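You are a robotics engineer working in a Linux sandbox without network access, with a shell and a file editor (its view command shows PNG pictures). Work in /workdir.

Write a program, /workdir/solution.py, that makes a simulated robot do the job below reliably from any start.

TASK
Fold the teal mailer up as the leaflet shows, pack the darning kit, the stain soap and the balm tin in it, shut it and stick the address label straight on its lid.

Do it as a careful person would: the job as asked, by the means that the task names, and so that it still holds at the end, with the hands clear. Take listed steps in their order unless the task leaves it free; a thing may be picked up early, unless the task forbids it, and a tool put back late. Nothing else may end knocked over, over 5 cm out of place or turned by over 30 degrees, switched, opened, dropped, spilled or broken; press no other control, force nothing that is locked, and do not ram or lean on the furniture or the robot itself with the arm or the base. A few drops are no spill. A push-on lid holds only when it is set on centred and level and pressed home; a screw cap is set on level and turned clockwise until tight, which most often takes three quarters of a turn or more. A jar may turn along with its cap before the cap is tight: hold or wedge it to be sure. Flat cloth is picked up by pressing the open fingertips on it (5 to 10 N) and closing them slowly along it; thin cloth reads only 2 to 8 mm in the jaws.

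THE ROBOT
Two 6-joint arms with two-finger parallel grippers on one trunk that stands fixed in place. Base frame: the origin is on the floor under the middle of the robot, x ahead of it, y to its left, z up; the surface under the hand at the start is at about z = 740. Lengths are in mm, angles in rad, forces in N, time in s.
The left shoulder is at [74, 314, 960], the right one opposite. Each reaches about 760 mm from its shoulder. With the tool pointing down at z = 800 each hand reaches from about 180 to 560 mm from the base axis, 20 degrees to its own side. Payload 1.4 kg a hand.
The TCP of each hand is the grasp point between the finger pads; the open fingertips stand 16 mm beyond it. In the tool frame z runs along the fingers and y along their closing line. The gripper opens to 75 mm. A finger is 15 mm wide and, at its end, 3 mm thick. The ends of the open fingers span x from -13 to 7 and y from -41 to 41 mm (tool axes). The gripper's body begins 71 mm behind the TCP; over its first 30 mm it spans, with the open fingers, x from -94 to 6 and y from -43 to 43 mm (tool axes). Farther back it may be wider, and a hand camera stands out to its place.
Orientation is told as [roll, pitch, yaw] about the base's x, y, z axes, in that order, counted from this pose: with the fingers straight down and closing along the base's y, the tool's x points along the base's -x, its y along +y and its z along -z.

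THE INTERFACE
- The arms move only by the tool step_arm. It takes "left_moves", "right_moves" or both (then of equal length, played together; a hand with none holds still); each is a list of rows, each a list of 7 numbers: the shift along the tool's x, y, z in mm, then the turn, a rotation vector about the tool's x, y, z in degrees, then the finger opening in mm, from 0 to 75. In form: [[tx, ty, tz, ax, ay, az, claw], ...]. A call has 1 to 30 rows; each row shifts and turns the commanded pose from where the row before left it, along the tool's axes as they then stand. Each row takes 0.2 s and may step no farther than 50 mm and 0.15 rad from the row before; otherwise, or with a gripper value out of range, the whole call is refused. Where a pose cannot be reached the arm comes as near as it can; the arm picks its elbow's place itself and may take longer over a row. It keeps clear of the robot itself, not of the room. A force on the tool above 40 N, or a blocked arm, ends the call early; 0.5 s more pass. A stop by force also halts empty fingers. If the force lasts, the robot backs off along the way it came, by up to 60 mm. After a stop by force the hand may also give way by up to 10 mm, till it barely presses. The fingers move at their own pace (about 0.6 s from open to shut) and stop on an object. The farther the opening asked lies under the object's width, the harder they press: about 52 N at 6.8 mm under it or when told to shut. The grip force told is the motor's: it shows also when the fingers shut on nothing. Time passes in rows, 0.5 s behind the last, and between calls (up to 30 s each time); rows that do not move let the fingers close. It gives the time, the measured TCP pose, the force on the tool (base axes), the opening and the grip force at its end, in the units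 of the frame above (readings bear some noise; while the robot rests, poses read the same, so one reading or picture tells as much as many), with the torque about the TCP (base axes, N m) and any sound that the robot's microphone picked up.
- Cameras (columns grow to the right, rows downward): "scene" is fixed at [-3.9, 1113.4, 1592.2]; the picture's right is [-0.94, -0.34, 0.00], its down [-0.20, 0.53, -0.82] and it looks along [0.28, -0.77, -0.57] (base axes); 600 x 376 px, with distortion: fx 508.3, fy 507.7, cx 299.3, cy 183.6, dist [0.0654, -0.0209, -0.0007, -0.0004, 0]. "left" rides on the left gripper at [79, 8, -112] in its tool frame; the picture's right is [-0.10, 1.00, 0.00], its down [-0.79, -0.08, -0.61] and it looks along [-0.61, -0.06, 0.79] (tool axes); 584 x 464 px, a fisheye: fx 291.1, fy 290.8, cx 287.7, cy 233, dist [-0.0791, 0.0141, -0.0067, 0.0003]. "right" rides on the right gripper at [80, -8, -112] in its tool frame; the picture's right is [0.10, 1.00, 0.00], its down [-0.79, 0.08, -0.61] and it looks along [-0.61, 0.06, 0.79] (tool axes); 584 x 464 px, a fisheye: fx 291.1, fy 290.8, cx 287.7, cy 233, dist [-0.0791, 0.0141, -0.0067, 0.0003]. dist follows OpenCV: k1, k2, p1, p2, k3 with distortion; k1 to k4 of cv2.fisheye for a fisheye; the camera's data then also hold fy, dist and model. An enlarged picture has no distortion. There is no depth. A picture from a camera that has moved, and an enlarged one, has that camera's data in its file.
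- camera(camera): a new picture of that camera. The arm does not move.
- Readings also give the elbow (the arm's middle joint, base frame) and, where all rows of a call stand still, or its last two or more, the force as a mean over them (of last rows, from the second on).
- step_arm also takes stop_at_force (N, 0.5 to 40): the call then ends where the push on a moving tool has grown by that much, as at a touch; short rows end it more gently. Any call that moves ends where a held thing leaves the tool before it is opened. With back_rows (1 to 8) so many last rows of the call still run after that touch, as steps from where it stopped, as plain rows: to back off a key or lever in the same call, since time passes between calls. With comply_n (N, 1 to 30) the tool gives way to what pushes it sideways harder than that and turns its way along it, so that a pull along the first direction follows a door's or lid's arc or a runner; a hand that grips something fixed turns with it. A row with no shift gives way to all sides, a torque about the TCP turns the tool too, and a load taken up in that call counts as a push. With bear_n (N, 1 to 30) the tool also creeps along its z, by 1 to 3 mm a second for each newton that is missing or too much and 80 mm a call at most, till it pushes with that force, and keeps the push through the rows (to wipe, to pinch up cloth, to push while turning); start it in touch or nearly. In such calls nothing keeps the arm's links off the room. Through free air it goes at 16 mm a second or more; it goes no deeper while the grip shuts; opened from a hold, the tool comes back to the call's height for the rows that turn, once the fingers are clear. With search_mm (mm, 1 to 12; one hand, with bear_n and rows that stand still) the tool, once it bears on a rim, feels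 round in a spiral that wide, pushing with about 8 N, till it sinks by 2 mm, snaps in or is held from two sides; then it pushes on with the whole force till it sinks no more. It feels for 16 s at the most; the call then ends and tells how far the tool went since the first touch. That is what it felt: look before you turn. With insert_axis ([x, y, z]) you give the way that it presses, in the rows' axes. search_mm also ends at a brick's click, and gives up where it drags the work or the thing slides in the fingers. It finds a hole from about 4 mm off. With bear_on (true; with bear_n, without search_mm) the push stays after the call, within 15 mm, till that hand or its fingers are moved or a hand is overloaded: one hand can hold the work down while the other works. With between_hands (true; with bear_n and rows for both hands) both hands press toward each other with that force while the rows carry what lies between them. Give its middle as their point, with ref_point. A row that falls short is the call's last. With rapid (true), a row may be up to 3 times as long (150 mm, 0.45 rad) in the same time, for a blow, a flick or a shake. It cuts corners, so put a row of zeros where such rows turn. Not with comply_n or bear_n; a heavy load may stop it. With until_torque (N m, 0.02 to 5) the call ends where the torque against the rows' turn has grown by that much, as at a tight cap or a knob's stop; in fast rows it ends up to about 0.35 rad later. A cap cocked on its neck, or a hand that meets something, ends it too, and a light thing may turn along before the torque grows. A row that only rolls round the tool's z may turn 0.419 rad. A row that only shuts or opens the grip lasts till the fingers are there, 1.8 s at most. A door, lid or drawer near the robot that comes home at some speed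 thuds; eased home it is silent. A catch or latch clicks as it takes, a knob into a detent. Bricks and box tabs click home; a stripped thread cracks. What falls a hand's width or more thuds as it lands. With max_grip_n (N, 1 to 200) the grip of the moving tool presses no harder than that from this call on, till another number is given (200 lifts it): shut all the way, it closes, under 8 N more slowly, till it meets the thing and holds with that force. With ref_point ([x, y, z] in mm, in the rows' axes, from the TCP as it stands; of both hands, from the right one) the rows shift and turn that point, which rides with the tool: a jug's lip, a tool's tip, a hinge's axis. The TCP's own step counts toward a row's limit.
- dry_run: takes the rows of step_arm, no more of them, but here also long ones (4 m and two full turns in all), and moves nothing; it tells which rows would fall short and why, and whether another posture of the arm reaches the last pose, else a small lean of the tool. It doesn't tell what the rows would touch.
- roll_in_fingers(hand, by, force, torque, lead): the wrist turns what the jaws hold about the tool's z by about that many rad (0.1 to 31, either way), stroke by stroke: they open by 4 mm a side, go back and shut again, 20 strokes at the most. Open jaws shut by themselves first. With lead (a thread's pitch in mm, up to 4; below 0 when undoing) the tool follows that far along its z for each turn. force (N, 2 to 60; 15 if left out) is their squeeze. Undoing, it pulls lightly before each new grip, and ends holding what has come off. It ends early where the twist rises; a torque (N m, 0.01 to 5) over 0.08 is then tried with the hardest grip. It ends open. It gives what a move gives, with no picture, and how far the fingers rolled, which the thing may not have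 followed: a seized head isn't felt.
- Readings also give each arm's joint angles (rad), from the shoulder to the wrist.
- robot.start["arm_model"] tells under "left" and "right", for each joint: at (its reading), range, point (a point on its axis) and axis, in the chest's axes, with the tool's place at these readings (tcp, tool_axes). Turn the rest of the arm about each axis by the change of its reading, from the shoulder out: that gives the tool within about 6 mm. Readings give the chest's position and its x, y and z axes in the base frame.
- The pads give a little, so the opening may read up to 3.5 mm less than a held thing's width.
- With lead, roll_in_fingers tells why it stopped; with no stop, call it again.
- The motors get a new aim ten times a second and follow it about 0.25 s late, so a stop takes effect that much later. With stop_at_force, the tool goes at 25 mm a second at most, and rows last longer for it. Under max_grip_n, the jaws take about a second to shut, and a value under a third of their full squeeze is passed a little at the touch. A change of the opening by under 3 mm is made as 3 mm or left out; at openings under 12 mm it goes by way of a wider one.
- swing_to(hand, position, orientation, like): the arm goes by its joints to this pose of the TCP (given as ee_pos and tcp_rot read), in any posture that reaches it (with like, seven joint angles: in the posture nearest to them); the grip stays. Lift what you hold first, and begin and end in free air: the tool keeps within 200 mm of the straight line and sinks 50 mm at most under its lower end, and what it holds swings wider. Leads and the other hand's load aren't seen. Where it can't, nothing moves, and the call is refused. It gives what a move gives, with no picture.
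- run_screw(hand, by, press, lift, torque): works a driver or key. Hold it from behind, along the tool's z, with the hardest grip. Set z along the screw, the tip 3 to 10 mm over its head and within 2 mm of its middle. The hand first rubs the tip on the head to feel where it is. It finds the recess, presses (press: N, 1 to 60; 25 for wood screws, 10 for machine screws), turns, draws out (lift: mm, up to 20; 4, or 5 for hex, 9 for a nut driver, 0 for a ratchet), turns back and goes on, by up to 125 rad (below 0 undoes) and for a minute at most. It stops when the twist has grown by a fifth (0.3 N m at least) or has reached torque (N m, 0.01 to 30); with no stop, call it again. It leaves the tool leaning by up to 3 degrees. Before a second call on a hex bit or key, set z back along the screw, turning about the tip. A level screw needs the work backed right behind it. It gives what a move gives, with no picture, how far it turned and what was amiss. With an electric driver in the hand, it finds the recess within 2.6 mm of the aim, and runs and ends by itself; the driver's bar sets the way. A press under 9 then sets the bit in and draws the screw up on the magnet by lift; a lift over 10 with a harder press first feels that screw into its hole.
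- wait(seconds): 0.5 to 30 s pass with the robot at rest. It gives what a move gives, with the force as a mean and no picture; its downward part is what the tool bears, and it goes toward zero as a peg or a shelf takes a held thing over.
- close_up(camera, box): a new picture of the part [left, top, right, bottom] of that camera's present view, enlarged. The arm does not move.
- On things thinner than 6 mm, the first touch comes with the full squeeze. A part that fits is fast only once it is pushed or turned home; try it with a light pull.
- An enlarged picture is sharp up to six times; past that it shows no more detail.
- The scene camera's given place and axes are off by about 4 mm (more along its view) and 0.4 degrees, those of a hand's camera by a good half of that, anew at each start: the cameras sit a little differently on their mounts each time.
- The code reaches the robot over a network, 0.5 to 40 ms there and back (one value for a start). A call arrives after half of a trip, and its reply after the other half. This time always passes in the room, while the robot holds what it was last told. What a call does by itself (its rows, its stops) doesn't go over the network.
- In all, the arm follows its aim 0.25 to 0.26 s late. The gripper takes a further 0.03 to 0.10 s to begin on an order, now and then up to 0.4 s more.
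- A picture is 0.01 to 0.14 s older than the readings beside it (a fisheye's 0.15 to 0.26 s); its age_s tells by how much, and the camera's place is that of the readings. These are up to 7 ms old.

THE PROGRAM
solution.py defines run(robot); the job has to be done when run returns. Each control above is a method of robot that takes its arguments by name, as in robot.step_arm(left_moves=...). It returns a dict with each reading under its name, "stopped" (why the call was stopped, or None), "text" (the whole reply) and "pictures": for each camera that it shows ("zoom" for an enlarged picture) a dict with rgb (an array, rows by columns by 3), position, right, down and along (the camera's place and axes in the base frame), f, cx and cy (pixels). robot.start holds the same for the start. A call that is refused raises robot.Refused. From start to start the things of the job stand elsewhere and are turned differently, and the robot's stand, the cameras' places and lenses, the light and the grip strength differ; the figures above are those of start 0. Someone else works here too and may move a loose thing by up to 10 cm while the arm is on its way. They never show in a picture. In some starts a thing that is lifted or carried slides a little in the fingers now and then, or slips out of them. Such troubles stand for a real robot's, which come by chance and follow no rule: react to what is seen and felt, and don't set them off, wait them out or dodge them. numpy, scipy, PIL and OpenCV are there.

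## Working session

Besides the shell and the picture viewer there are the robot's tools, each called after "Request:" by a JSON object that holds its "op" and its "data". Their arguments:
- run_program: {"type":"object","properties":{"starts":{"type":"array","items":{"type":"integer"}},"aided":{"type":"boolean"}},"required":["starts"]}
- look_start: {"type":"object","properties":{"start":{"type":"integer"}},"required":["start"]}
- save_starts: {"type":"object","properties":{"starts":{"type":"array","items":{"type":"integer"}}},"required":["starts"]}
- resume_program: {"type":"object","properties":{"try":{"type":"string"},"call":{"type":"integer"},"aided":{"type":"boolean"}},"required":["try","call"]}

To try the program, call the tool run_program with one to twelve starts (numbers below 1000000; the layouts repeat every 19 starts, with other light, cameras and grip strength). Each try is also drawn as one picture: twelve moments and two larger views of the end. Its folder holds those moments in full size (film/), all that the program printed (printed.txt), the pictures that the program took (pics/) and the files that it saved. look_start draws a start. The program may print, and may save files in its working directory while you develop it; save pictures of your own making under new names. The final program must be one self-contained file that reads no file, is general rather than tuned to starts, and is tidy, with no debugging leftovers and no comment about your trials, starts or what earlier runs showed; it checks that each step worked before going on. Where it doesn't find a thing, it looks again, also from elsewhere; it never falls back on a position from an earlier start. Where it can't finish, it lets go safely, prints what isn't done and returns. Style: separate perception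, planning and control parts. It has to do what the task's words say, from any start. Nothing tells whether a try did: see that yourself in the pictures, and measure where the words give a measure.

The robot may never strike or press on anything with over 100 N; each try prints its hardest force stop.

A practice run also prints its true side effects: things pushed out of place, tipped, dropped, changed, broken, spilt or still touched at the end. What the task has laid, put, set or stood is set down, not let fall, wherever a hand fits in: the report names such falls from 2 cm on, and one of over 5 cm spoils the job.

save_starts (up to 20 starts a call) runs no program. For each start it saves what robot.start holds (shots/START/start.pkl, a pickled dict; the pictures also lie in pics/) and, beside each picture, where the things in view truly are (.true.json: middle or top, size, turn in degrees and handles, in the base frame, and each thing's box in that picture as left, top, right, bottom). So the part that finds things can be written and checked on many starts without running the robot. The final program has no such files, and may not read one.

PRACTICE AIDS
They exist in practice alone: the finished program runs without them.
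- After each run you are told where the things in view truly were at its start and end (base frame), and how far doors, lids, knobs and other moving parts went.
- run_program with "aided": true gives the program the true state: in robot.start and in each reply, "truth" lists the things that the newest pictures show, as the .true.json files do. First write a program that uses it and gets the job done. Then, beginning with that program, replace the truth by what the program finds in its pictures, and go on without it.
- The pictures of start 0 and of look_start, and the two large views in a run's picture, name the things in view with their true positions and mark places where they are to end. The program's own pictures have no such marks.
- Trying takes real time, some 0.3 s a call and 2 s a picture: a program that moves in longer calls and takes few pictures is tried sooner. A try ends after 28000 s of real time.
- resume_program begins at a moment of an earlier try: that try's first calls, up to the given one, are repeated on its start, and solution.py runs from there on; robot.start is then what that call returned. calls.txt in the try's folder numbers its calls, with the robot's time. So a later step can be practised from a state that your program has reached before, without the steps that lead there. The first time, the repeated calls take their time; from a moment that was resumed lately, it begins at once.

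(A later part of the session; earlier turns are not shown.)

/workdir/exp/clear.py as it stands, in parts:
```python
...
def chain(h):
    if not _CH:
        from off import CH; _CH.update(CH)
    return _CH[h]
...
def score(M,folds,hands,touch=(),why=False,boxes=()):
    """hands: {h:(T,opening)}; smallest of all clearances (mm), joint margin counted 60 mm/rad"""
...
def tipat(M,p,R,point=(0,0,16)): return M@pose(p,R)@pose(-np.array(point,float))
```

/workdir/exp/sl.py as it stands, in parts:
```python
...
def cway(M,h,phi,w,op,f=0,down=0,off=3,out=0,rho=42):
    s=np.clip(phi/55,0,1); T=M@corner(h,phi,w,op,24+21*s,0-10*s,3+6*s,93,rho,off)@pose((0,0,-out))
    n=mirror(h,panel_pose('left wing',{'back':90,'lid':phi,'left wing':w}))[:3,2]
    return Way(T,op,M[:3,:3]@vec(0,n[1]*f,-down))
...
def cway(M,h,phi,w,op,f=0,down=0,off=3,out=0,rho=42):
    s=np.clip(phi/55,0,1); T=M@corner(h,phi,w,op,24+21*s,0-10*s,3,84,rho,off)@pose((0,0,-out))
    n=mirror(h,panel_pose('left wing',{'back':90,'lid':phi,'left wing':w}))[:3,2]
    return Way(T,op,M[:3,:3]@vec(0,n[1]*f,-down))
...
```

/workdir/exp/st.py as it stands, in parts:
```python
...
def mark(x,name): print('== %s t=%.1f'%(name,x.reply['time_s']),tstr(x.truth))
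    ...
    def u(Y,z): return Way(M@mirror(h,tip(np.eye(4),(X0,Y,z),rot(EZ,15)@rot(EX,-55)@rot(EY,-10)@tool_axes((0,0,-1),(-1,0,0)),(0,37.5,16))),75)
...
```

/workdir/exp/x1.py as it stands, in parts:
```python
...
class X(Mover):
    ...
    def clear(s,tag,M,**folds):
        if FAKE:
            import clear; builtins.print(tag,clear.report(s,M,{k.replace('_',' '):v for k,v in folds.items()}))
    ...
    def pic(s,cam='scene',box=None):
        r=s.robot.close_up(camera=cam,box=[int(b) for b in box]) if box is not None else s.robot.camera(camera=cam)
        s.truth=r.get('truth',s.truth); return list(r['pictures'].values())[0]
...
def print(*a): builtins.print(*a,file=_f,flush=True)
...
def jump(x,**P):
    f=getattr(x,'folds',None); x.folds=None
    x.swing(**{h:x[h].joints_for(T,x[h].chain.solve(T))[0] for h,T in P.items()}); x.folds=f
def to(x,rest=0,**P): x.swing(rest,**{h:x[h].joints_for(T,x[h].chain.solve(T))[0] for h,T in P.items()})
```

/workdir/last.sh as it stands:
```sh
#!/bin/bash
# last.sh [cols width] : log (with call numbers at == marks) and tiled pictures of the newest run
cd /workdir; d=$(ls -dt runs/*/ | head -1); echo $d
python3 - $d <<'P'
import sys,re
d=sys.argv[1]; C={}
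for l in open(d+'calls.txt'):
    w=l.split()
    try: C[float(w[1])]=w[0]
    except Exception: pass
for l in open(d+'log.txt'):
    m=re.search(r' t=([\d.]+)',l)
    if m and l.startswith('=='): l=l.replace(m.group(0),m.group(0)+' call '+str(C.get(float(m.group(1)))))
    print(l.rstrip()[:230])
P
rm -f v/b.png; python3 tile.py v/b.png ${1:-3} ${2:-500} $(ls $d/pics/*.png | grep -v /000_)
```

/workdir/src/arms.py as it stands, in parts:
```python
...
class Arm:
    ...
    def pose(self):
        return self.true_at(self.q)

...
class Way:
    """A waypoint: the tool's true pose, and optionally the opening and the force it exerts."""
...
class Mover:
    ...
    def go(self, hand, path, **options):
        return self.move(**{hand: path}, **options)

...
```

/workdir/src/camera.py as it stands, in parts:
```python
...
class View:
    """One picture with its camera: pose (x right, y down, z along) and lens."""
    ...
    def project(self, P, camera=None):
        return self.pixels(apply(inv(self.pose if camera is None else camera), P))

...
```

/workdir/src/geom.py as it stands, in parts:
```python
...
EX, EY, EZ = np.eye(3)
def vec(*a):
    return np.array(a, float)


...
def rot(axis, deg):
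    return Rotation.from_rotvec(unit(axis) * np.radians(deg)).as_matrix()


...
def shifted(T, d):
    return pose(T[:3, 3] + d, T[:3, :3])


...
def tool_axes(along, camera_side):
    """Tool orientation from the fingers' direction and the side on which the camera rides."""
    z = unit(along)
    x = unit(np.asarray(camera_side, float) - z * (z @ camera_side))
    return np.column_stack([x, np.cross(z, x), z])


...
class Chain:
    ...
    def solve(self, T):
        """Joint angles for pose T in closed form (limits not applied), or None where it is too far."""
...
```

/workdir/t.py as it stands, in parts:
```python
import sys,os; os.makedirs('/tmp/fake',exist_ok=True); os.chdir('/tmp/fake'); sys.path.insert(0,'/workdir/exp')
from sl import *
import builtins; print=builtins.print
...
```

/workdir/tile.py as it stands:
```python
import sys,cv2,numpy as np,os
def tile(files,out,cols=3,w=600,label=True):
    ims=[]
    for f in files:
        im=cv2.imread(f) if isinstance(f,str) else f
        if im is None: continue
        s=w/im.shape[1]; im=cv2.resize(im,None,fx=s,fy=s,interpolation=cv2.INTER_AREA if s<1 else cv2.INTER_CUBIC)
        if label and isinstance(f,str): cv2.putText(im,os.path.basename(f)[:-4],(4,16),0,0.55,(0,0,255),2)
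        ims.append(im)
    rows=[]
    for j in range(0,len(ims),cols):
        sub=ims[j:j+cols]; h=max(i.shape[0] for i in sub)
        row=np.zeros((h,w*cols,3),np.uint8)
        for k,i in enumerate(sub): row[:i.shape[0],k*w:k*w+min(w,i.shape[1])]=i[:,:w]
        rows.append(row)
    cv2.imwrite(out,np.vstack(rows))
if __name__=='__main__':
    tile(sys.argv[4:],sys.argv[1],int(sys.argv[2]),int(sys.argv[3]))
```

View /workdir/v/b.png

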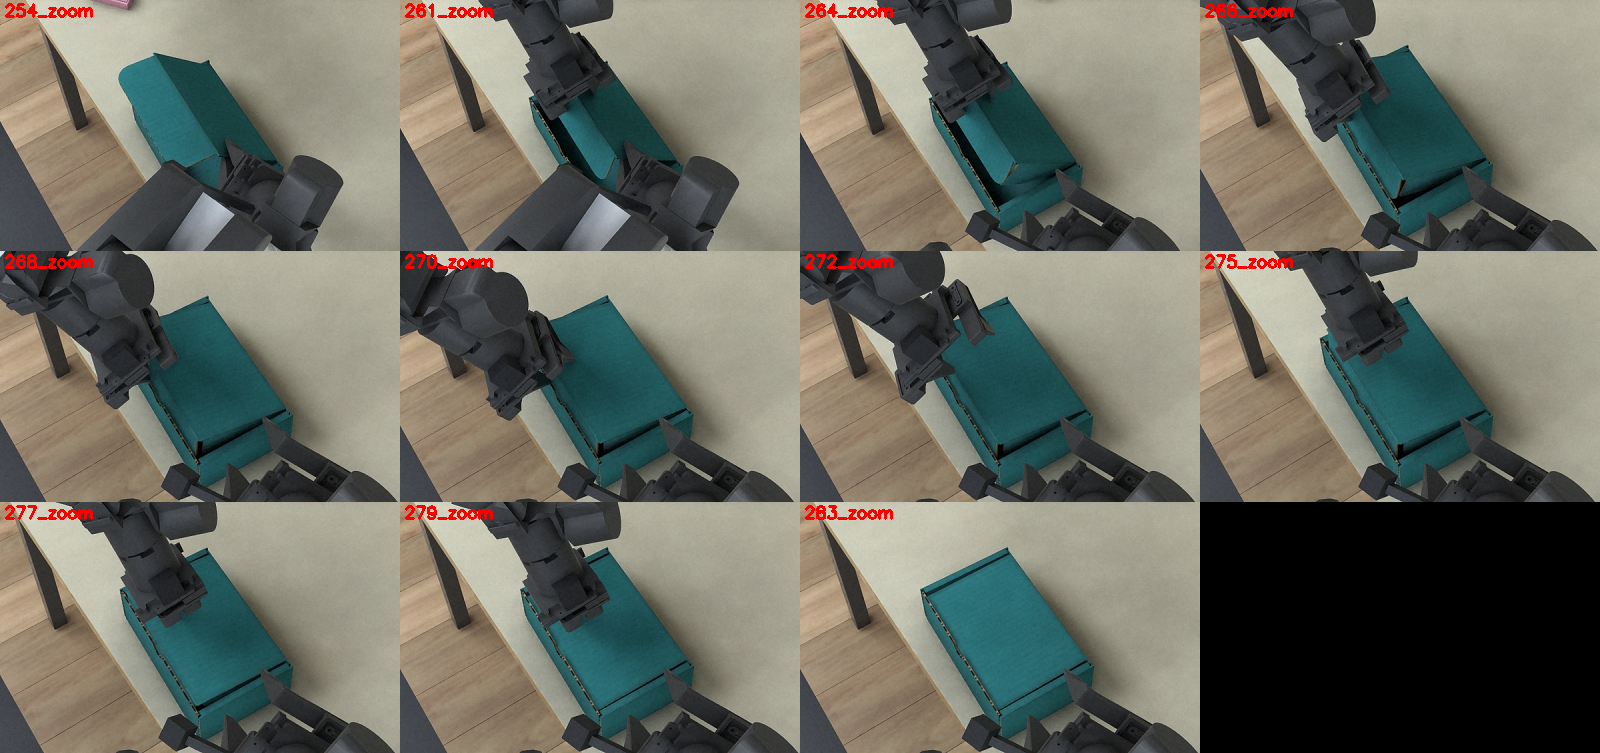

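```bash
cd /workdir
python3 - <<'E'
import json
for n in (9,0,4):
    t=json.load(open(f'/workdir/shots/{n}/pics/000_scene.true.json'))['things']
    print(n,[x for x in t if 'label' in x['name']])
E
tail -3 runs/078_start9/calls.txt; cat exp/st.py | head -20
cat > solution.py <<'E'
import sys; sys.path.insert(0,'/workdir/exp')
from sl import *
def run(robot):
    x=X(robot); h='right'
    if FAKE:
        x.goal=G=pose((398,16,740),rot(EZ,-2)); jump(x,right=cway(G,h,44,80,62,out=60).T)
    x.go(h,shifted(x[h].aim,(0,-30,60)))
    for p,al,c in (((400,-355,930),(0.1,0,-1),(-1,0,0)),((370,-300,850),(.7,-.5,-.6),(0,0,1)),((440,-230,830),(0.3,-1,-.5),(0,0,1))):
        to(x,3,right=pose(p,tool_axes(al,c))); x.pic('right')
    v=View(x.pic()); u=v.project(vec(440,-355,800)); x.pic('scene',[u[0]-45,max(0,u[1]-30),u[0]+45,u[1]+30])
E
sed -i 's/^from sl import \*/from sl import *\nfrom camera import View/' solution.py; python3 fake.py
```

```text
9 [{'name': 'address label', 'centre': [432.0, -355.0, 815.0], 'size': [60.0, 90.0, 0.0], 'yaw': -90.0, 'tilt': 0, 'foot_top_z': [814.0, 816.0]}, {'name': 'label feeder', 'centre': [470.0, -354.0, 777.0], 'size': [120.0, 118.0, 75.0], 'yaw': -90.0, 'tilt': 0, 'foot_top_z': [740.0, 815.0], 'box': [400, 338, 440, 362]}]
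0 [{'name': 'address label', 'centre': [393.0, -392.0, 815.0], 'size': [60.0, 90.0, 0.0], 'yaw': -81.0, 'tilt': 0, 'foot_top_z': [814.0, 816.0]}]
4 [{'name': 'address label', 'centre': [555.0, -268.0, 815.0], 'size': [60.0, 90.0, 0.0], 'yaw': -75.0, 'tilt': 0, 'foot_top_z': [814.0, 816.0], 'box': [226, 113, 244, 126]}]
225 480.6 s step_arm
226 491.1 s wait
227 491.1 s close_up
from x1 import *
def mark(x,name): print('== %s t=%.1f'%(name,x.reply['time_s']),tstr(x.truth))
def look(x,P=(0,0,40),r=260):
    """scene close-up round a point of the mailer"""
    from camera import View
    st=pickle.load(open('/workdir/shots/%d/start.pkl'%x.n,'rb')); v=View(st['pictures']['scene'])
    c=apply(x.M(),P); u=v.project(c); s=r*v.f[0]/np.linalg.norm(c-v.pose[:3,3])
    x.pic('scene',[max(u[0]-s,0),max(u[1]-s*.8,0),min(u[0]+s,v.width),min(u[1]+s*.8,v.height)])
def slot(M,phi,opening=35,h=0):
    L=M@hinge((64,0,1.5),EY,-phi)
    b=np.interp(phi,[0,30,90,130],[-12,-12,28,33]); e=np.interp(phi,[0,70,100,130],[32,10,0,-15])
    R=rot(EZ,-b)@rot(EX,e-90)@tool_axes((0,0,-1),(-1,0,0))@rot(EZ,-max(phi-100,0)*.9)
    return Way(L@pose((np.interp(phi,[10,60],[197,194]),np.interp(phi,[10,20],[115,76]),-1.5-np.interp(phi,[10,20],[32,14])*np.tan(np.radians(max(e,0)))+h),R)@pose((0,-opening/2,-16)),opening)
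def press(x,h,M,p,R,force=16):
    x.go(h,[Way(tip(M,(*p,45),R),0)]); x.go(h,[tip(M,(*p,12),R),tip(M,(*p,2),R),Way(push=(0,0,-force))],speed=70,rest=1)
def unpress(x,h,d=(0,0,50)):
    x.go(h,[Way(push=(0,0,0)),shifted(x[h].aim,d)])
def scoop2(x,M,say,depth=16,t0=12,lift=19,rdepth=14):
    """left wing, right hand blocks the right wing"""
    E=M@pose((197,150,0)); R0=tool_axes((0,0,-1),(-1,0,0)); P=(-6,37.5,16)
ok 10 calls 16 s
```

Request:
{"op": "resume_program", "data": {"try": "078_start9", "call": 225, "aided": true}}

```text
start 9: the program crashed; ended at 492 s after 9 calls; force stops 0; side effects: care parcel lid is still touched; picture: runs/079_start9/film.png
truly, at the start (base frame, mm): teal mailer middle [436.0, 37.0, 741.0], turned -104.0 degrees; darning kit middle [434.0, 381.0, 748.0], turned -53.0 degrees; teal mailer inside top [440.0, 36.0, 743.0], turned -104.0 degrees; stain soap middle [655.0, 276.0, 748.0], turned -172.0 degrees; balm tin middle [629.0, 367.0, 748.0], turned 85.0 degrees; address label middle [432.0, -355.0, 815.0], turned -90.0 degrees; teal mailer left front ear middle [373.0, 185.0, 741.0], turned to -0.0 degrees (shut 90.0, open 0.0); label feeder middle [470.0, -354.0, 777.0], turned -90.0 degrees; teal mailer left wall top middle [478.0, 207.0, 741.0], turned to 0.0 degrees (shut 90.0, open 0.0); teal mailer left inner wall middle [486.0, 243.0, 741.0], turned to 0.0 degrees (shut 90.0, open 0.0); teal mailer left outer wall middle [469.0, 171.0, 741.0], turned to 0.0 degrees (shut 90.0, open 0.0); teal mailer front wall middle [341.0, 60.0, 741.0], turned to 0.0 degrees (shut 90.0, open 0.0); teal mailer right inner wall middle [385.0, -168.0, 741.0], turned to 0.0 degrees (shut 90.0, open 0.0); teal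 mailer left back ear middle [560.0, 139.0, 741.0], turned to 0.0 degrees (shut 90.0, open 0.0); teal mailer right wall top middle [394.0, -133.0, 741.0], turned to 0.0 degrees (shut 90.0, open 0.0); teal mailer right front ear middle [311.0, -65.0, 741.0], turned to -0.0 degrees (shut 90.0, open 0.0)
truly, at the end (base frame, mm): teal mailer middle [402.0, 32.0, 741.0], turned -93.0 degrees; darning kit middle [434.0, 381.0, 748.0], turned -53.0 degrees; stain soap middle [655.0, 276.0, 748.0], turned -172.0 degrees; balm tin middle [629.0, 367.0, 748.0], turned 85.0 degrees; address label middle [432.0, -355.0, 815.0], turned -90.0 degrees; label feeder middle [470.0, -354.0, 777.0], turned -90.0 degrees; teal mailer left wall top middle [407.0, 132.0, 809.0], turned to 92.7 degrees (shut 90.0, open 0.0); teal mailer left outer wall middle [407.0, 136.0, 776.0], turned to 89.6 degrees (shut 90.0, open 0.0); teal mailer left lid wing middle [407.0, 119.0, 782.0], turned to 102.4 degrees (shut 90.0, open 0.0); teal mailer right wall top middle [397.0, -68.0, 810.0], turned to 87.9 degrees (shut 90.0, open 0.0); teal mailer right back ear middle [432.0, -69.0, 774.0], turned to 89.6 degrees (shut 90.0, open 0.0); teal mailer left inner wall middle [407.0, 129.0, 776.0], turned to 86.7 degrees (shut 90.0, open 0.0); teal mailer right outer wall middle [397.0, -71.0, 776.0], turned to 89.6 degrees (shut 90.0, open 0.0); teal mailer right inner wall middle [397.0, -64.0, 776.0], turned to 91.5 degrees (shut 90.0, open 0.0); teal mailer right lid wing middle [399.0, -54.0, 782.0], turned to 103.1 degrees (shut 90.0, open 0.0); teal mailer right front ear middle [362.0, -66.0, 774.0], turned to 89.6 degrees (shut 90.0, open 0.0)
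truly, parts that move: teal mailer left front ear turns from 90 (shut) to 0 (open) degrees: -0 at the start, -0 to -0 on the way, -0 at the end; teal mailer left wall top turns from 90 (shut) to 0 (open) degrees: 0 at the start, 0 to 92.9 on the way, 92.7 at the end; teal mailer left inner wall turns from 90 (shut) to 0 (open) degrees: 0 at the start, 0 to 86.7 on the way, 86.7 at the end; teal mailer left outer wall turns from 90 (shut) to 0 (open) degrees: 0 at the start, 0 to 89.6 on the way, 89.6 at the end; teal mailer front wall turns from 90 (shut) to 0 (open) degrees: 0 at the start, 0 to 90.7 on the way, 89.7 at the end; teal mailer right inner wall turns from 90 (shut) to 0 (open) degrees: 0 at the start, 0 to 91.5 on the way, 91.5 at the end; teal mailer left back ear turns from 90 (shut) to 0 (open) degrees: 0 at the start, 0 to 0 on the way, 0 at the end; teal mailer right wall top turns from 90 (shut) to 0 (open) degrees: 0 at the start, 0 to 88.1 on the way, 87.9 at the end
Traceback (most recent call last):
  File "solution.py", line 11, in run
    v=View(x.pic()); u=v.project(vec(440,-355,800)); x.pic('scene',[u[0]-45,max(0,u[1]-30),u[0]+45,u[1]+30])
                                                     ~~~~~^^^^^^^^^^^^^^^^^^^^^^^^^^^^^^^^^^^^^^^^^^^^^^^^^^
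  File "/workdir/exp/x1.py", line 50, in pic
    r=s.robot.close_up(camera=cam,box=[int(b) for b in box]) if box is not None else s.robot.camera(camera=cam)
      ~~~~~~~~~~~~~~~~^^^^^^^^^^^^^^^^^^^^^^^^^^^^^^^^^^^^^^
Refused: 424 is not a number from 0 to 376
```

```bash
cd /workdir && ./last.sh 3 584
```

```text
runs/079_start9/
   STOP None ['right hand out of reach, approached as far as the arm can: row 20 (row 20: joint 6 at its end (1 is at the shoulder); short by 6.0 mm and 0.087 rad)']
   STOP stopped in row 7 (right hand): the arm was blocked; the commanded pose is now the measured one []
```

View /workdir/v/b.png

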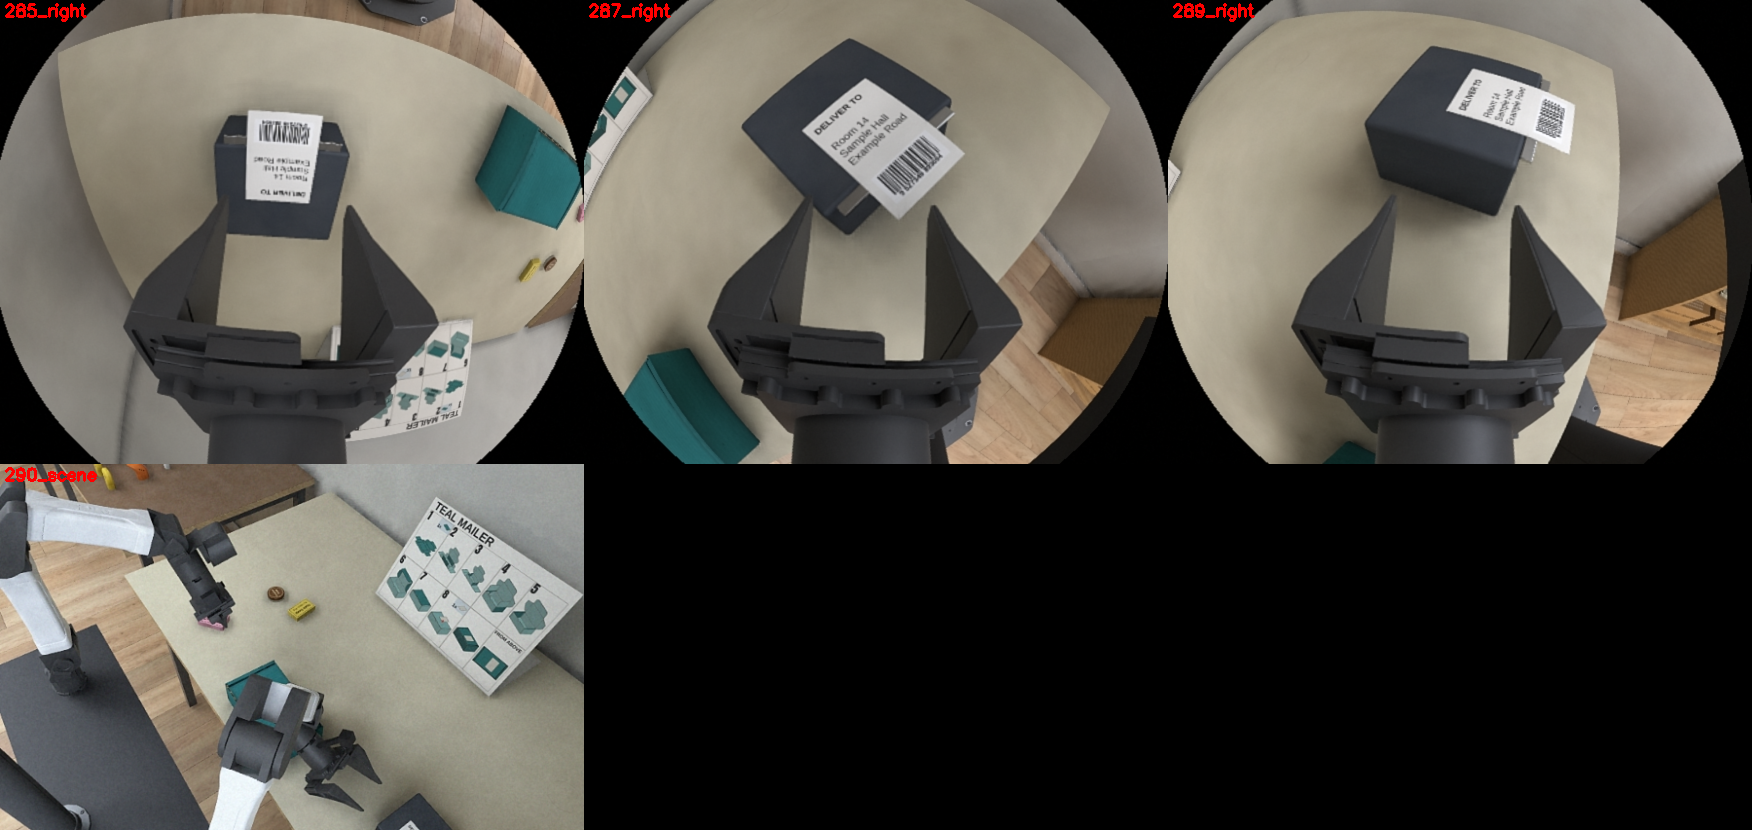

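```bash
cd /workdir && cat > exp/sm.py <<'E'
from sl import *
from camera import View
def lgrip(E,p,psi,cam,d=12,w=0,z=0,out=0,low=0):
    """E: frame at the label's held end, x along the label; tips d into it"""
    R=rot(EY,p)@rot(EZ,psi)@tool_axes((1,0,0),(0,cam,0))
    T=tipat(E,(d,0,z),R); return Way(T@pose((0,low*np.sign(T[2,1]),-out)),w)
def lab(x):
    return [(t['centre'],t['yaw']+90,t['tilt'],t['foot_top_z']) for t in x.truth if t['name']=='address label']
def zoom(x,P,r=120):
    st=pickle.load(open('/workdir/shots/%d/start.pkl'%x.n,'rb')); v=View(st['pictures']['scene'])
    u=v.project(np.array(P,float)); s=r*v.f[0]/np.linalg.norm(P-v.pose[:3,3])
    x.pic('scene',[max(u[0]-s,0),min(max(u[1]-s*.8,0),v.height-40),min(u[0]+s,v.width),min(u[1]+s*.8,v.height)])
def q_pick(x,E,p=25,psi=35,cam=-1):
    h='right'
    def g(**k): return lgrip(E,p,psi,cam,**k)
    x.go(h,Way(opening=24)); to(x,right=g(z=70,out=40).T); x.go(h,[g(w=24,d=-15,z=0),g(w=24,z=0)],rest=3,speed=60); x.say('in',h,E); x.pic(h)
    x.go(h,g(z=1),rest=5); x.say('pinch',h,E); x.pic(h); print(lab(x))
    for d,z in ((14,15),(20,40),(10,90)):
        x.go(h,g(d=d,z=z),rest=3,speed=50); x.say('lift',h,E); x.pic(h); print(lab(x))
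    mark(x,'picked')
def q_place(x,p=25,psi=35,cam=-1):
    h='right'; M=x.M(); E=M@pose((-43,0,70))
    def g(**k): return lgrip(E,p,psi,cam,**k)
    x.go(h,g(z=90),rest=3); x.pic(h); zoom(x,E[:3,3]+(30,0,50)); print(lab(x))
    for z in (40,20,5):
        x.go(h,g(z=z),rest=3,speed=40); x.say('down',h,E); x.pic(h); print(lab(x))
    mark(x,'laid'); R=rot(EY,-15)@rot(EX,-25)@tool_axes((0,0,-1),(0,1,0))
    def f(X,z,F=0): return Way(tipat(E,(X,0,z),R),0,(0,0,-F))
    x.go('left',[f(65,50),f(65,2),f(65,0,4)],rest=2); x.say('press','left',E); zoom(x,E[:3,3]+(30,0,0))
    x.go(h,g(z=7,w=10),rest=3); x.pic(h); x.go(h,g(z=7,w=10,d=-25),rest=3,speed=40); x.say('out',h,E); x.pic(h); print(lab(x))
    x.go(h,g(z=50,w=10,d=-25,out=60),rest=3); x.pic(h); print(lab(x))
    x.go('left',[f(5,0,4),f(5,0),f(5,60),shifted(f(5,60).T,(0,150,0))],rest=2,speed=60); x.pic(h); zoom(x,E[:3,3]+(30,0,0)); print(lab(x)); mark(x,'stuck')
E
cat > solution.py <<'E'
import sys; sys.path.insert(0,'/workdir/exp')
from sm import *
def run(robot):
    x=X(robot); h='right'
    if FAKE:
        x.goal=G=pose((400,30,740),rot(EZ,-3)); jump(x,right=cway(G,h,44,80,62,out=60).T,left=tipat(G,(-20,175,170),rot(EY,-10)@rot(EX,-22)@tool_axes((0,0,-1),(0,1,0))))
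    x.go(h,shifted(x[h].aim,(0,-60,40)))
    q_pick(x,pose((387,-355,815))); q_place(x)
E
python3 fake.py; python3 - <<'E'
import sys; sys.path.insert(0,'/workdir/exp')
from sm import *
import clear
for cam in (1,-1):
  for p,psi in ((25,0),(25,35),(40,35),(40,0)):
    builtins.print(cam,p,psi,np.round(clear.chain('right').solve(lgrip(pose((387,-355,815)),p,psi,cam).T),2).tolist(),np.round(clear.chain('right').solve(lgrip(pose((357,30,815)),p,psi,cam).T),2).tolist())
E
```

```text
FAIL Trouble('the right hand cannot reach [ 358. -384.  894.] [-0.8  0.   2.7  0.1  0.4 -2.5]') [('solution.py', 8), ('sm.py', 16)]
1 25 0 [-0.52, 0.61, 2.92, -1.46, 1.11, 1.33] [1.11, 0.6, 2.38, -0.6, 2.51, 2.27]
1 25 35 [-0.71, 0.65, 2.39, -0.39, 0.4, 0.79] [0.77, 0.79, 2.61, -1.47, 1.67, 1.87]
1 40 35 [-0.68, 0.57, 2.26, 0.07, 0.57, 0.74] [0.73, 0.59, 2.57, -1.03, 1.56, 2.01]
1 40 0 [-0.46, 0.22, 2.79, -0.69, 1.22, 1.26] [1.04, 0.47, 2.25, -0.13, 2.29, 2.4]
-1 25 0 [-0.06, 0.7, 3.02, -1.71, 1.51, -1.6] [1.2, 0.76, 1.97, -0.24, 2.58, -0.74]
-1 25 35 [-0.6, 0.47, 2.79, -0.81, 0.47, -2.13] [1.05, 0.69, 2.51, -1.25, 1.94, -1.17]
-1 40 35 [-0.54, 0.26, 2.62, -0.17, 0.62, -2.18] [0.98, 0.48, 2.45, -0.79, 1.77, -0.99]
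-1 40 0 [-0.05, 0.17, 2.9, -0.8, 1.53, -1.61] [1.15, 0.69, 1.84, 0.16, 2.34, -0.61]
```

```bash
cd /workdir && sed -i 's/p=25,psi=35,cam=-1/p=32,psi=12,cam=-1/' exp/sm.py && python3 fake.py
```

```text
FAIL Trouble('the right hand cannot reach [ 359. -358.  823.] [-0.3  0.3  3.1 -1.1  1.1 -1.8]') [('solution.py', 8), ('sm.py', 16)]
```

```bash
cd /workdir && cat lay.py | head -20; cat > exp/dl.py <<'E'
import sys,json; sys.path.insert(0,'/workdir/exp')
import os; os.chdir('/tmp')
from sm import *
from clear import score
P=builtins.print
def things(n):
    o={}
    for c in ('scene','left','right'):
        f=f'/workdir/shots/{n}/pics/000_{c}.true.json'
        if os.path.exists(f):
            for t in json.load(open(f))['things']: o[t['name']]=t
    return o
if __name__=='__main__':
  G=pose((410,20,740))
  for n in range(19):
    t=things(n)['address label']; E=pose(t['centre'],rot(EZ,t['yaw']+90))@pose((-45,0,0)); F=[(E@pose((83,0,-38)),vec(55,60,34))]
    out=[]
    for p in (25,35,45,55):
        best=(-999,)
        for cam in (1,-1):
            for psi in range(-60,61,10):
                a=min(score(G,None,{'right':(lgrip(E,p,psi,cam,**k).T,w)}) for k,w in ((dict(d=-12),20),(dict(z=60),0)))
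                b=max(score(G,None,{'right':(lgrip(G@pose((-43,0,75)),q,psi,cam).T,0)}) for q in (25,35))
                best=max(best,(round(min(a,b)),cam,psi))
        out.append(best)
    P(n,t['centre'][:2],t['yaw']+90,out)
E
python3 exp/dl.py
```

```text
import json,glob,numpy as np,sys,cv2
sys.path.insert(0,'src')
from geom import *
H=[(-131,0),(-129,100),(-127,133),(-113,159),(-66,159),(-64,103),(-64,171),(-58,243),(58,243),(64,171),(64,103),(66,159),(113,159),(127,133),(130,96),(150,125),(186,150),(228,150),(248,92),(296,87),(316,67),(316,0)]
OUT=np.array([(a,b,0) for a,b in H]+[(a,-b,0) for a,b in H[::-1]],float)
def layout(n):
    T={}
    for f in glob.glob(f'shots/{n}/pics/*.true.json'):
        for t in json.load(open(f))['things']: T[t['name']]=t
    return T
if __name__=='__main__':
  tiles=[]
  for n in range(19):
    T=layout(n); m=T['teal mailer']; M=pose((*m['centre'][:2],740),rot(EZ,m['yaw']+90))
    im=np.full((225,310,3),255,np.uint8); px=lambda P:np.int32(np.c_[155-P[:,1]/4,215-P[:,0]/4])
    cv2.fillPoly(im,[px(apply(M,OUT))],(150,150,0))
    def rect(c,yaw,a,b,col,off=(0,0)):
        P=np.array([(a,b,0),(-a,b,0),(-a,-b,0),(a,-b,0)])/2+(*off,0); cv2.fillPoly(im,[px(apply(pose(c,rot(EZ,yaw)),P))],col)
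    for k,a,b,col in(('darning kit',75,48,(180,100,255)),('stain soap',70,40,(0,200,220)),('balm tin',48,48,(0,60,120))):
        rect(T[k]['centre'],T[k]['yaw'],a,b,col)
0 [393.0, -392.0] 9.0 [(8, 1, 40), (8, 1, 40), (8, 1, 50), (9, -1, -10)]
1 [549.0, -341.0] -38.0 [(35, -1, 0), (36, -1, -10), (36, -1, -10), (36, -1, -10)]
2 [436.0, -468.0] -22.0 [(14, -1, -20), (20, -1, -20), (27, -1, -20), (32, -1, -20)]
3 [465.0, -410.0] 8.0 [(8, 1, 40), (10, -1, -10), (16, -1, -20), (17, -1, -20)]
4 [555.0, -268.0] 15.0 [(20, -1, 10), (30, -1, -20), (30, -1, -20), (30, -1, -20)]
5 [425.0, -346.0] -14.0 [(16, -1, -20), (21, -1, -20), (27, -1, -20), (32, -1, -20)]
6 [462.0, -426.0] -27.0 [(29, -1, -20), (32, -1, -20), (32, -1, -10), (36, -1, -10)]
7 [544.0, -217.0] -20.0 [(35, -1, 0), (36, -1, -10), (36, -1, -10), (36, -1, -10)]
8 [439.0, -367.0] 22.0 [(8, 1, 40), (8, 1, 40), (8, 1, 40), (10, -1, -30)]
9 [432.0, -355.0] 0.0 [(10, 1, 50), (10, 1, 50), (14, -1, -20), (23, -1, -20)]
10 [422.0, -401.0] -10.0 [(10, 1, 50), (10, 1, 50), (16, -1, -20), (25, -1, -20)]
11 [348.0, -375.0] -18.0 [(-16, -1, -30), (-4, -1, -30), (10, -1, -30), (19, -1, -20)]
12 [493.0, -417.0] -3.0 [(13, -1, 10), (21, -1, -20), (28, -1, -20), (31, -1, -20)]
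13 [476.0, -380.0] -32.0 [(33, -1, -10), (36, -1, -10), (36, -1, -10), (36, -1, -10)]
14 [358.0, -486.0] -25.0 [(8, 1, 60), (10, 1, 50), (10, 1, 50), (19, -1, -20)]
15 [356.0, -415.0] -23.0 [(-3, -1, -30), (9, -1, -30), (13, -1, -20), (21, -1, -20)]
16 [558.0, -208.0] 8.0 [(32, -1, -20), (36, -1, -10), (36, -1, -10), (36, -1, -10)]
17 [428.0, -316.0] 32.0 [(7, 1, 30), (8, 1, 40), (8, 1, 40), (8, 1, 40)]
18 [296.0, -418.0] 14.0 [(7, 1, 30), (7, 1, 30), (8, 1, 40), (8, 1, 40)]
```

```bash
cd /workdir && sed -i 's/def q_pick(x,E,p=32,psi=12/def q_pick(x,E,p=50,psi=-15/; s/def q_place(x,p=32,psi=12/def q_place(x,p=30,psi=-15/' exp/sm.py && python3 fake.py
```

```text
[('q_place', 24)] {'arms finger-wrist': 20.0, 'arms finger-body': 17.0}
[('q_place', 26)] {'arms finger-body': 21.0}
[('q_place', 31)] {'right motor beam': -3.0, 'right wrist beam': -1.0, 'arms arm-wrist': 12.0}
[('q_place', 32)] {'arms arm-wrist': 15.0}
ok 34 calls 45 s
```

```bash
cd /workdir && sed -i 's/x.go(h,g(z=50,w=10,d=-25,out=60),rest=3)/x.go(h,[g(z=30,w=10,d=-25),shifted(g(z=50,w=10,d=-10).T,(0,-110,0))],rest=3)/; s/R=rot(EY,-15)@rot(EX,-25)@tool_axes((0,0,-1),(0,1,0))$/R=rot(EY,0)@rot(EX,-35)@tool_axes((0,0,-1),(0,1,0))/; s/f(65,/f(70,/g' exp/sm.py && python3 fake.py
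```

```text
[('q_place', 24)] {'arms finger-wrist': 20.0, 'arms finger-body': 17.0}
[('q_place', 26)] {'arms finger-body': 21.0}
[('q_place', 32)] {'arms body-body': 6.0, 'arms finger-finger': 23.0}
ok 34 calls 45 s
```

```bash
cd /workdir && sed -i 's/(0,-110,0))\],rest=3)/(0,-170,0))],rest=3)/' exp/sm.py && python3 fake.py
```

```text
[('q_place', 24)] {'arms finger-wrist': 20.0, 'arms finger-body': 17.0}
[('q_place', 26)] {'arms finger-body': 21.0}
ok 34 calls 46 s
```

```bash
cd /workdir && sed -i "s/    x.go(h,shifted(x\[h\].aim,(0,-60,40)))/    x.move(right=shifted(x[h].aim,(0,-60,40)),left=shifted(x['left'].aim,(20,50,0)))/" solution.py && python3 fake.py
```

```text
ok 34 calls 46 s
```

Request:
{"op": "resume_program", "data": {"try": "078_start9", "call": 225, "aided": true}}

```text
start 9: the program crashed; ended at 500 s after 13 calls; force stops 0; side effects: cp label is still touched; picture: runs/080_start9/film.png
truly, at the start (base frame, mm): teal mailer middle [436.0, 37.0, 741.0], turned -104.0 degrees; darning kit middle [434.0, 381.0, 748.0], turned -53.0 degrees; teal mailer inside top [440.0, 36.0, 743.0], turned -104.0 degrees; stain soap middle [655.0, 276.0, 748.0], turned -172.0 degrees; balm tin middle [629.0, 367.0, 748.0], turned 85.0 degrees; address label middle [432.0, -355.0, 815.0], turned -90.0 degrees; teal mailer left front ear middle [373.0, 185.0, 741.0], turned to -0.0 degrees (shut 90.0, open 0.0); label feeder middle [470.0, -354.0, 777.0], turned -90.0 degrees; teal mailer left wall top middle [478.0, 207.0, 741.0], turned to 0.0 degrees (shut 90.0, open 0.0); teal mailer left inner wall middle [486.0, 243.0, 741.0], turned to 0.0 degrees (shut 90.0, open 0.0); teal mailer left outer wall middle [469.0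, 171.0, 741.0], turned to 0.0 degrees (shut 90.0, open 0.0); teal mailer front wall middle [341.0, 60.0, 741.0], turned to 0.0 degrees (shut 90.0, open 0.0); teal mailer right inner wall middle [385.0, -168.0, 741.0], turned to 0.0 degrees (shut 90.0, open 0.0); teal mailer left back ear middle [560.0, 139.0, 741.0], turned to 0.0 degrees (shut 90.0, open 0.0); teal mailer right wall top middle [394.0, -133.0, 741.0], turned to 0.0 degrees (shut 90.0, open 0.0); teal mailer right front ear middle [311.0, -65.0, 741.0], turned to -0.0 degrees (shut 90.0, open 0.0)
truly, at the end (base frame, mm): darning kit middle [434.0, 381.0, 748.0], turned -53.0 degrees; stain soap middle [655.0, 276.0, 748.0], turned -172.0 degrees; balm tin middle [629.0, 367.0, 748.0], turned 85.0 degrees; address label middle [418.0, -356.0, 875.0], turned -90.0 degrees; label feeder middle [470.0, -354.0, 777.0], turned -90.0 degrees; teal mailer left wall top middle [406.0, 130.0, 809.0], turned to 92.7 degrees (shut 90.0, open 0.0); teal mailer left outer wall middle [406.0, 133.0, 776.0], turned to 89.6 degrees (shut 90.0, open 0.0); teal mailer left inner wall middle [406.0, 126.0, 776.0], turned to 86.7 degrees (shut 90.0, open 0.0); teal mailer left front ear middle [371.0, 132.0, 774.0], turned to 89.6 degrees (shut 90.0, open 0.0); teal mailer left lid wing middle [406.0, 116.0, 782.0], turned to 102.5 degrees (shut 90.0, open 0.0); teal mailer lid middle [401.0, 30.0, 807.0], turned to 91.4 degrees (shut 90.0, open 0.0); teal mailer front wall middle [336.0, 33.0, 775.0], turned to 89.7 degrees (shut 90.0, open 0.0); teal mailer tuck flap middle [339.0, 33.0, 774.0], turned to 88.2 degrees (shut 90.0, open 0.0); teal mailer back wall middle [464.0, 26.0, 776.0], turned to 90.7 degrees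 (shut 90.0, open 0.0); teal mailer right wall top middle [395.0, -70.0, 810.0], turned to 87.9 degrees (shut 90.0, open 0.0); teal mailer right outer wall middle [395.0, -74.0, 776.0], turned to 89.6 degrees (shut 90.0, open 0.0)
truly, parts that move: teal mailer left front ear turns from 90 (shut) to 0 (open) degrees: -0 at the start, -0 to 89.6 on the way, 89.6 at the end; teal mailer left wall top turns from 90 (shut) to 0 (open) degrees: 0 at the start, 0 to 92.7 on the way, 92.7 at the end; teal mailer left inner wall turns from 90 (shut) to 0 (open) degrees: 0 at the start, 0 to 86.7 on the way, 86.7 at the end; teal mailer left outer wall turns from 90 (shut) to 0 (open) degrees: 0 at the start, 0 to 89.6 on the way, 89.6 at the end; teal mailer front wall turns from 90 (shut) to 0 (open) degrees: 0 at the start, 0 to 89.7 on the way, 89.7 at the end; teal mailer right inner wall turns from 90 (shut) to 0 (open) degrees: 0 at the start, 0 to 91.5 on the way, 91.5 at the end; teal mailer left back ear turns from 90 (shut) to 0 (open) degrees: 0 at the start, 0 to 0 on the way, 0 at the end; teal mailer right wall top turns from 90 (shut) to 0 (open) degrees: 0 at the start, 0 to 87.9 on the way, 87.9 at the end
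Traceback (most recent call last):
  File "solution.py", line 8, in run
    q_pick(x,pose((387,-355,815))); q_place(x)
                                    ~~~~~~~^^^
  File "/workdir/exp/sm.py", line 22, in q_place
    h='right'; M=x.M(); E=M@pose((-43,0,70))
                 ~~~^^
  File "/workdir/exp/x1.py", line 47, in M
    t=[t for t in s.truth if t['name']=='teal mailer'][0]
      ~~~~~~~~~~~~~~~~~~~~~~~~~~~~~~~~~~~~~~~~~~~~~~~~^^^
IndexError: list index out of range
```

```bash
cd /workdir && ./last.sh 5 380 | sed -E 's/ (lbe|lfe|rbe|rfe|li|lo|lt|ri|ro|rt|F|lw|rw|B)=[-0-9.]+//g'
```

```text
runs/080_start9/
in tip [10.5  1.4 -0. ] err [-1.5  1.5 -0.1] F [-1.6  0.2  0.7] w23.5 | L=91.4 T=88.2
pinch tip [20.7  1.8 14. ] err [ 8.1  2.  12.4] F [-2.3  2.6  4.7] w0.2 | L=91.4 T=88.2
[([441.0, -353.0, 826.0], 1.0, 0, [815.0, 838.0])]
lift tip [14.6  1.  15.4] err [0.5 1.1 0.3] F [-0.1  0.2 -1.5] w0.2 | L=91.4 T=88.2
[([435.0, -355.0, 827.0], 1.0, 0, [815.0, 838.0])]
lift tip [18.9  0.9 38.9] err [-1.1  1.  -1.1] F [-0.1 -0.2 -1.8] w0.2 | L=91.4 T=88.2
[([437.0, -354.0, 839.0], 1.0, 30, [815.0, 862.0])]
lift tip [ 8.7 -0.1 87.3] err [-1.2 -0.1 -2.6] F [-0.3  0.2 -1.5] w0.2 | L=91.4 T=88.2
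[([418.0, -356.0, 875.0], 0.0, 55, [838.0, 911.0])]
== picked t=499.5 call 238 L=91.4 T=88.2
```

View /workdir/v/b.png

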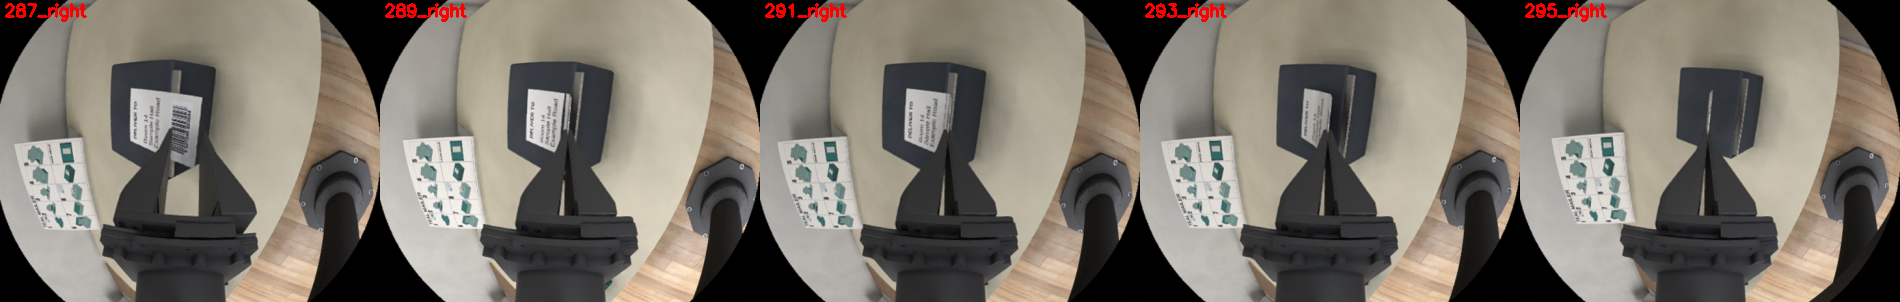

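```bash
cd /workdir && tail -3 runs/080_start9/calls.txt; sed -i "s/    h='right'; M=x.M(); E=M@pose((-43,0,70))/    h='right'; x.pic(); M=x.M(); E=M@pose((-43,0,69))/" exp/sm.py && cat > solution.py <<'E'
import sys; sys.path.insert(0,'/workdir/exp')
from sm import *
def run(robot):
    x=X(robot); h='right'
    if FAKE:
        x.goal=G=pose((400,30,740),rot(EZ,-3)); jump(x,right=lgrip(pose((387,-355,815)),50,-15,-1,z=90).T,left=tipat(G,(0,225,170),rot(EY,-10)@rot(EX,-22)@tool_axes((0,0,-1),(0,1,0))))
    q_place(x)
E
python3 fake.py
```

```text
236 497.2 s camera
237 499.5 s step_arm
238 499.5 s camera
ok 22 calls 27 s
```

Request:
{"op": "resume_program", "data": {"try": "080_start9", "call": 237, "aided": true}}

```text
start 9: the program crashed; ended at 500 s after 1 calls; force stops 0; side effects: cp label is still touched; picture: runs/081_start9/film.png
truly, at the start (base frame, mm): teal mailer middle [436.0, 37.0, 741.0], turned -104.0 degrees; darning kit middle [434.0, 381.0, 748.0], turned -53.0 degrees; teal mailer inside top [440.0, 36.0, 743.0], turned -104.0 degrees; stain soap middle [655.0, 276.0, 748.0], turned -172.0 degrees; balm tin middle [629.0, 367.0, 748.0], turned 85.0 degrees; address label middle [432.0, -355.0, 815.0], turned -90.0 degrees; teal mailer left front ear middle [373.0, 185.0, 741.0], turned to -0.0 degrees (shut 90.0, open 0.0); label feeder middle [470.0, -354.0, 777.0], turned -90.0 degrees; teal mailer left wall top middle [478.0, 207.0, 741.0], turned to 0.0 degrees (shut 90.0, open 0.0); teal mailer left inner wall middle [486.0, 243.0, 741.0], turned to 0.0 degrees (shut 90.0, open 0.0); teal mailer left outer wall middle [469.0, 171.0, 741.0], turned to 0.0 degrees (shut 90.0, open 0.0); teal mailer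 front wall middle [341.0, 60.0, 741.0], turned to 0.0 degrees (shut 90.0, open 0.0); teal mailer right inner wall middle [385.0, -168.0, 741.0], turned to 0.0 degrees (shut 90.0, open 0.0); teal mailer left back ear middle [560.0, 139.0, 741.0], turned to 0.0 degrees (shut 90.0, open 0.0); teal mailer right wall top middle [394.0, -133.0, 741.0], turned to 0.0 degrees (shut 90.0, open 0.0); teal mailer right front ear middle [311.0, -65.0, 741.0], turned to -0.0 degrees (shut 90.0, open 0.0)
truly, at the end (base frame, mm): darning kit middle [434.0, 381.0, 748.0], turned -53.0 degrees; stain soap middle [655.0, 276.0, 748.0], turned -172.0 degrees; balm tin middle [629.0, 367.0, 748.0], turned 85.0 degrees; address label middle [418.0, -356.0, 875.0], turned -90.0 degrees; label feeder middle [470.0, -354.0, 777.0], turned -90.0 degrees; teal mailer left wall top middle [406.0, 130.0, 809.0], turned to 92.7 degrees (shut 90.0, open 0.0); teal mailer left outer wall middle [406.0, 133.0, 776.0], turned to 89.6 degrees (shut 90.0, open 0.0); teal mailer left inner wall middle [406.0, 126.0, 776.0], turned to 86.7 degrees (shut 90.0, open 0.0); teal mailer left front ear middle [371.0, 132.0, 774.0], turned to 89.6 degrees (shut 90.0, open 0.0); teal mailer left lid wing middle [406.0, 116.0, 782.0], turned to 102.5 degrees (shut 90.0, open 0.0); teal mailer lid middle [401.0, 30.0, 807.0], turned to 91.4 degrees (shut 90.0, open 0.0); teal mailer front wall middle [336.0, 33.0, 775.0], turned to 89.7 degrees (shut 90.0, open 0.0); teal mailer tuck flap middle [339.0, 33.0, 774.0], turned to 88.2 degrees (shut 90.0, open 0.0); teal mailer back wall middle [464.0, 26.0, 776.0], turned to 90.7 degrees (shut 90.0, open 0.0); teal mailer right wall top middle [395.0, -70.0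, 810.0], turned to 87.9 degrees (shut 90.0, open 0.0); teal mailer right outer wall middle [395.0, -74.0, 776.0], turned to 89.6 degrees (shut 90.0, open 0.0)
truly, parts that move: teal mailer left front ear turns from 90 (shut) to 0 (open) degrees: -0 at the start, -0 to 89.6 on the way, 89.6 at the end; teal mailer left wall top turns from 90 (shut) to 0 (open) degrees: 0 at the start, 0 to 92.7 on the way, 92.7 at the end; teal mailer left inner wall turns from 90 (shut) to 0 (open) degrees: 0 at the start, 0 to 86.7 on the way, 86.7 at the end; teal mailer left outer wall turns from 90 (shut) to 0 (open) degrees: 0 at the start, 0 to 89.6 on the way, 89.6 at the end; teal mailer front wall turns from 90 (shut) to 0 (open) degrees: 0 at the start, 0 to 89.7 on the way, 89.7 at the end; teal mailer right inner wall turns from 90 (shut) to 0 (open) degrees: 0 at the start, 0 to 91.5 on the way, 91.5 at the end; teal mailer left back ear turns from 90 (shut) to 0 (open) degrees: 0 at the start, 0 to 0 on the way, 0 at the end; teal mailer right wall top turns from 90 (shut) to 0 (open) degrees: 0 at the start, 0 to 87.9 on the way, 87.9 at the end
Traceback (most recent call last):
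  File "solution.py", line 7, in run
    q_place(x)
    ~~~~~~~^^^
  File "/workdir/exp/sm.py", line 22, in q_place
    h='right'; x.pic(); M=x.M(); E=M@pose((-43,0,69))
                          ~~~^^
  File "/workdir/exp/x1.py", line 47, in M
    t=[t for t in s.truth if t['name']=='teal mailer'][0]
      ~~~~~~~~~~~~~~~~~~~~~~~~~~~~~~~~~~~~~~~~~~~~~~~~^^^
IndexError: list index out of range
```

```bash
cd /workdir && ./last.sh 4 400 | sed -E 's/ (lbe|lfe|rbe|rfe|li|lo|lt|ri|ro|rt|F|lw|rw|B)=[-0-9.]+//g'
```

```text
runs/081_start9/
```

View /workdir/v/b.png

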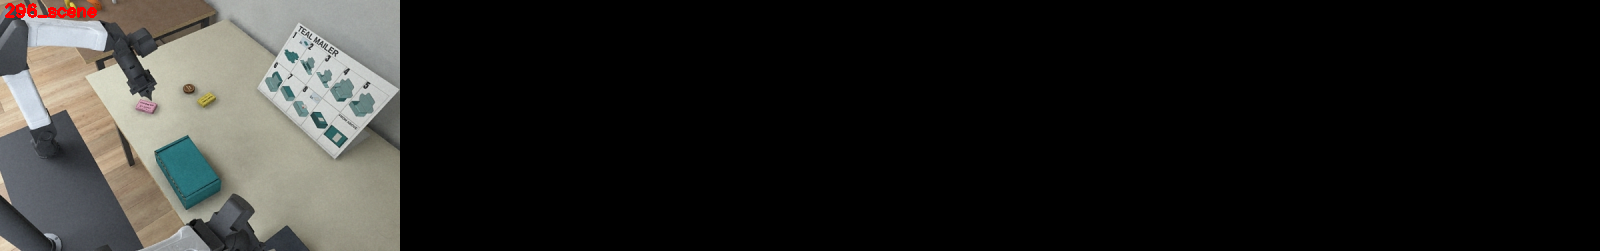

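```bash
cd /workdir && python3 - <<'E'
s=open('/workdir/exp/sm.py').read()
s=s.replace("x.pic(); M=x.M(); E=","M=pose((400,30,740),rot(EZ,-3)); E=").replace("x.go(h,g(z=90),rest=3)","x.go(h,g(z=90,d=25),rest=3)").replace("""for z in (40,20,5):
        x.go(h,g(z=z),""","""for z in (50,40,25,12,5):
        x.go(h,g(z=z,d=90-np.sqrt(78**2-min(z,45)**2)),""")
open('/workdir/exp/sm.py','w').write(s)
E
python3 fake.py
```

```text
ok 25 calls 30 s
```

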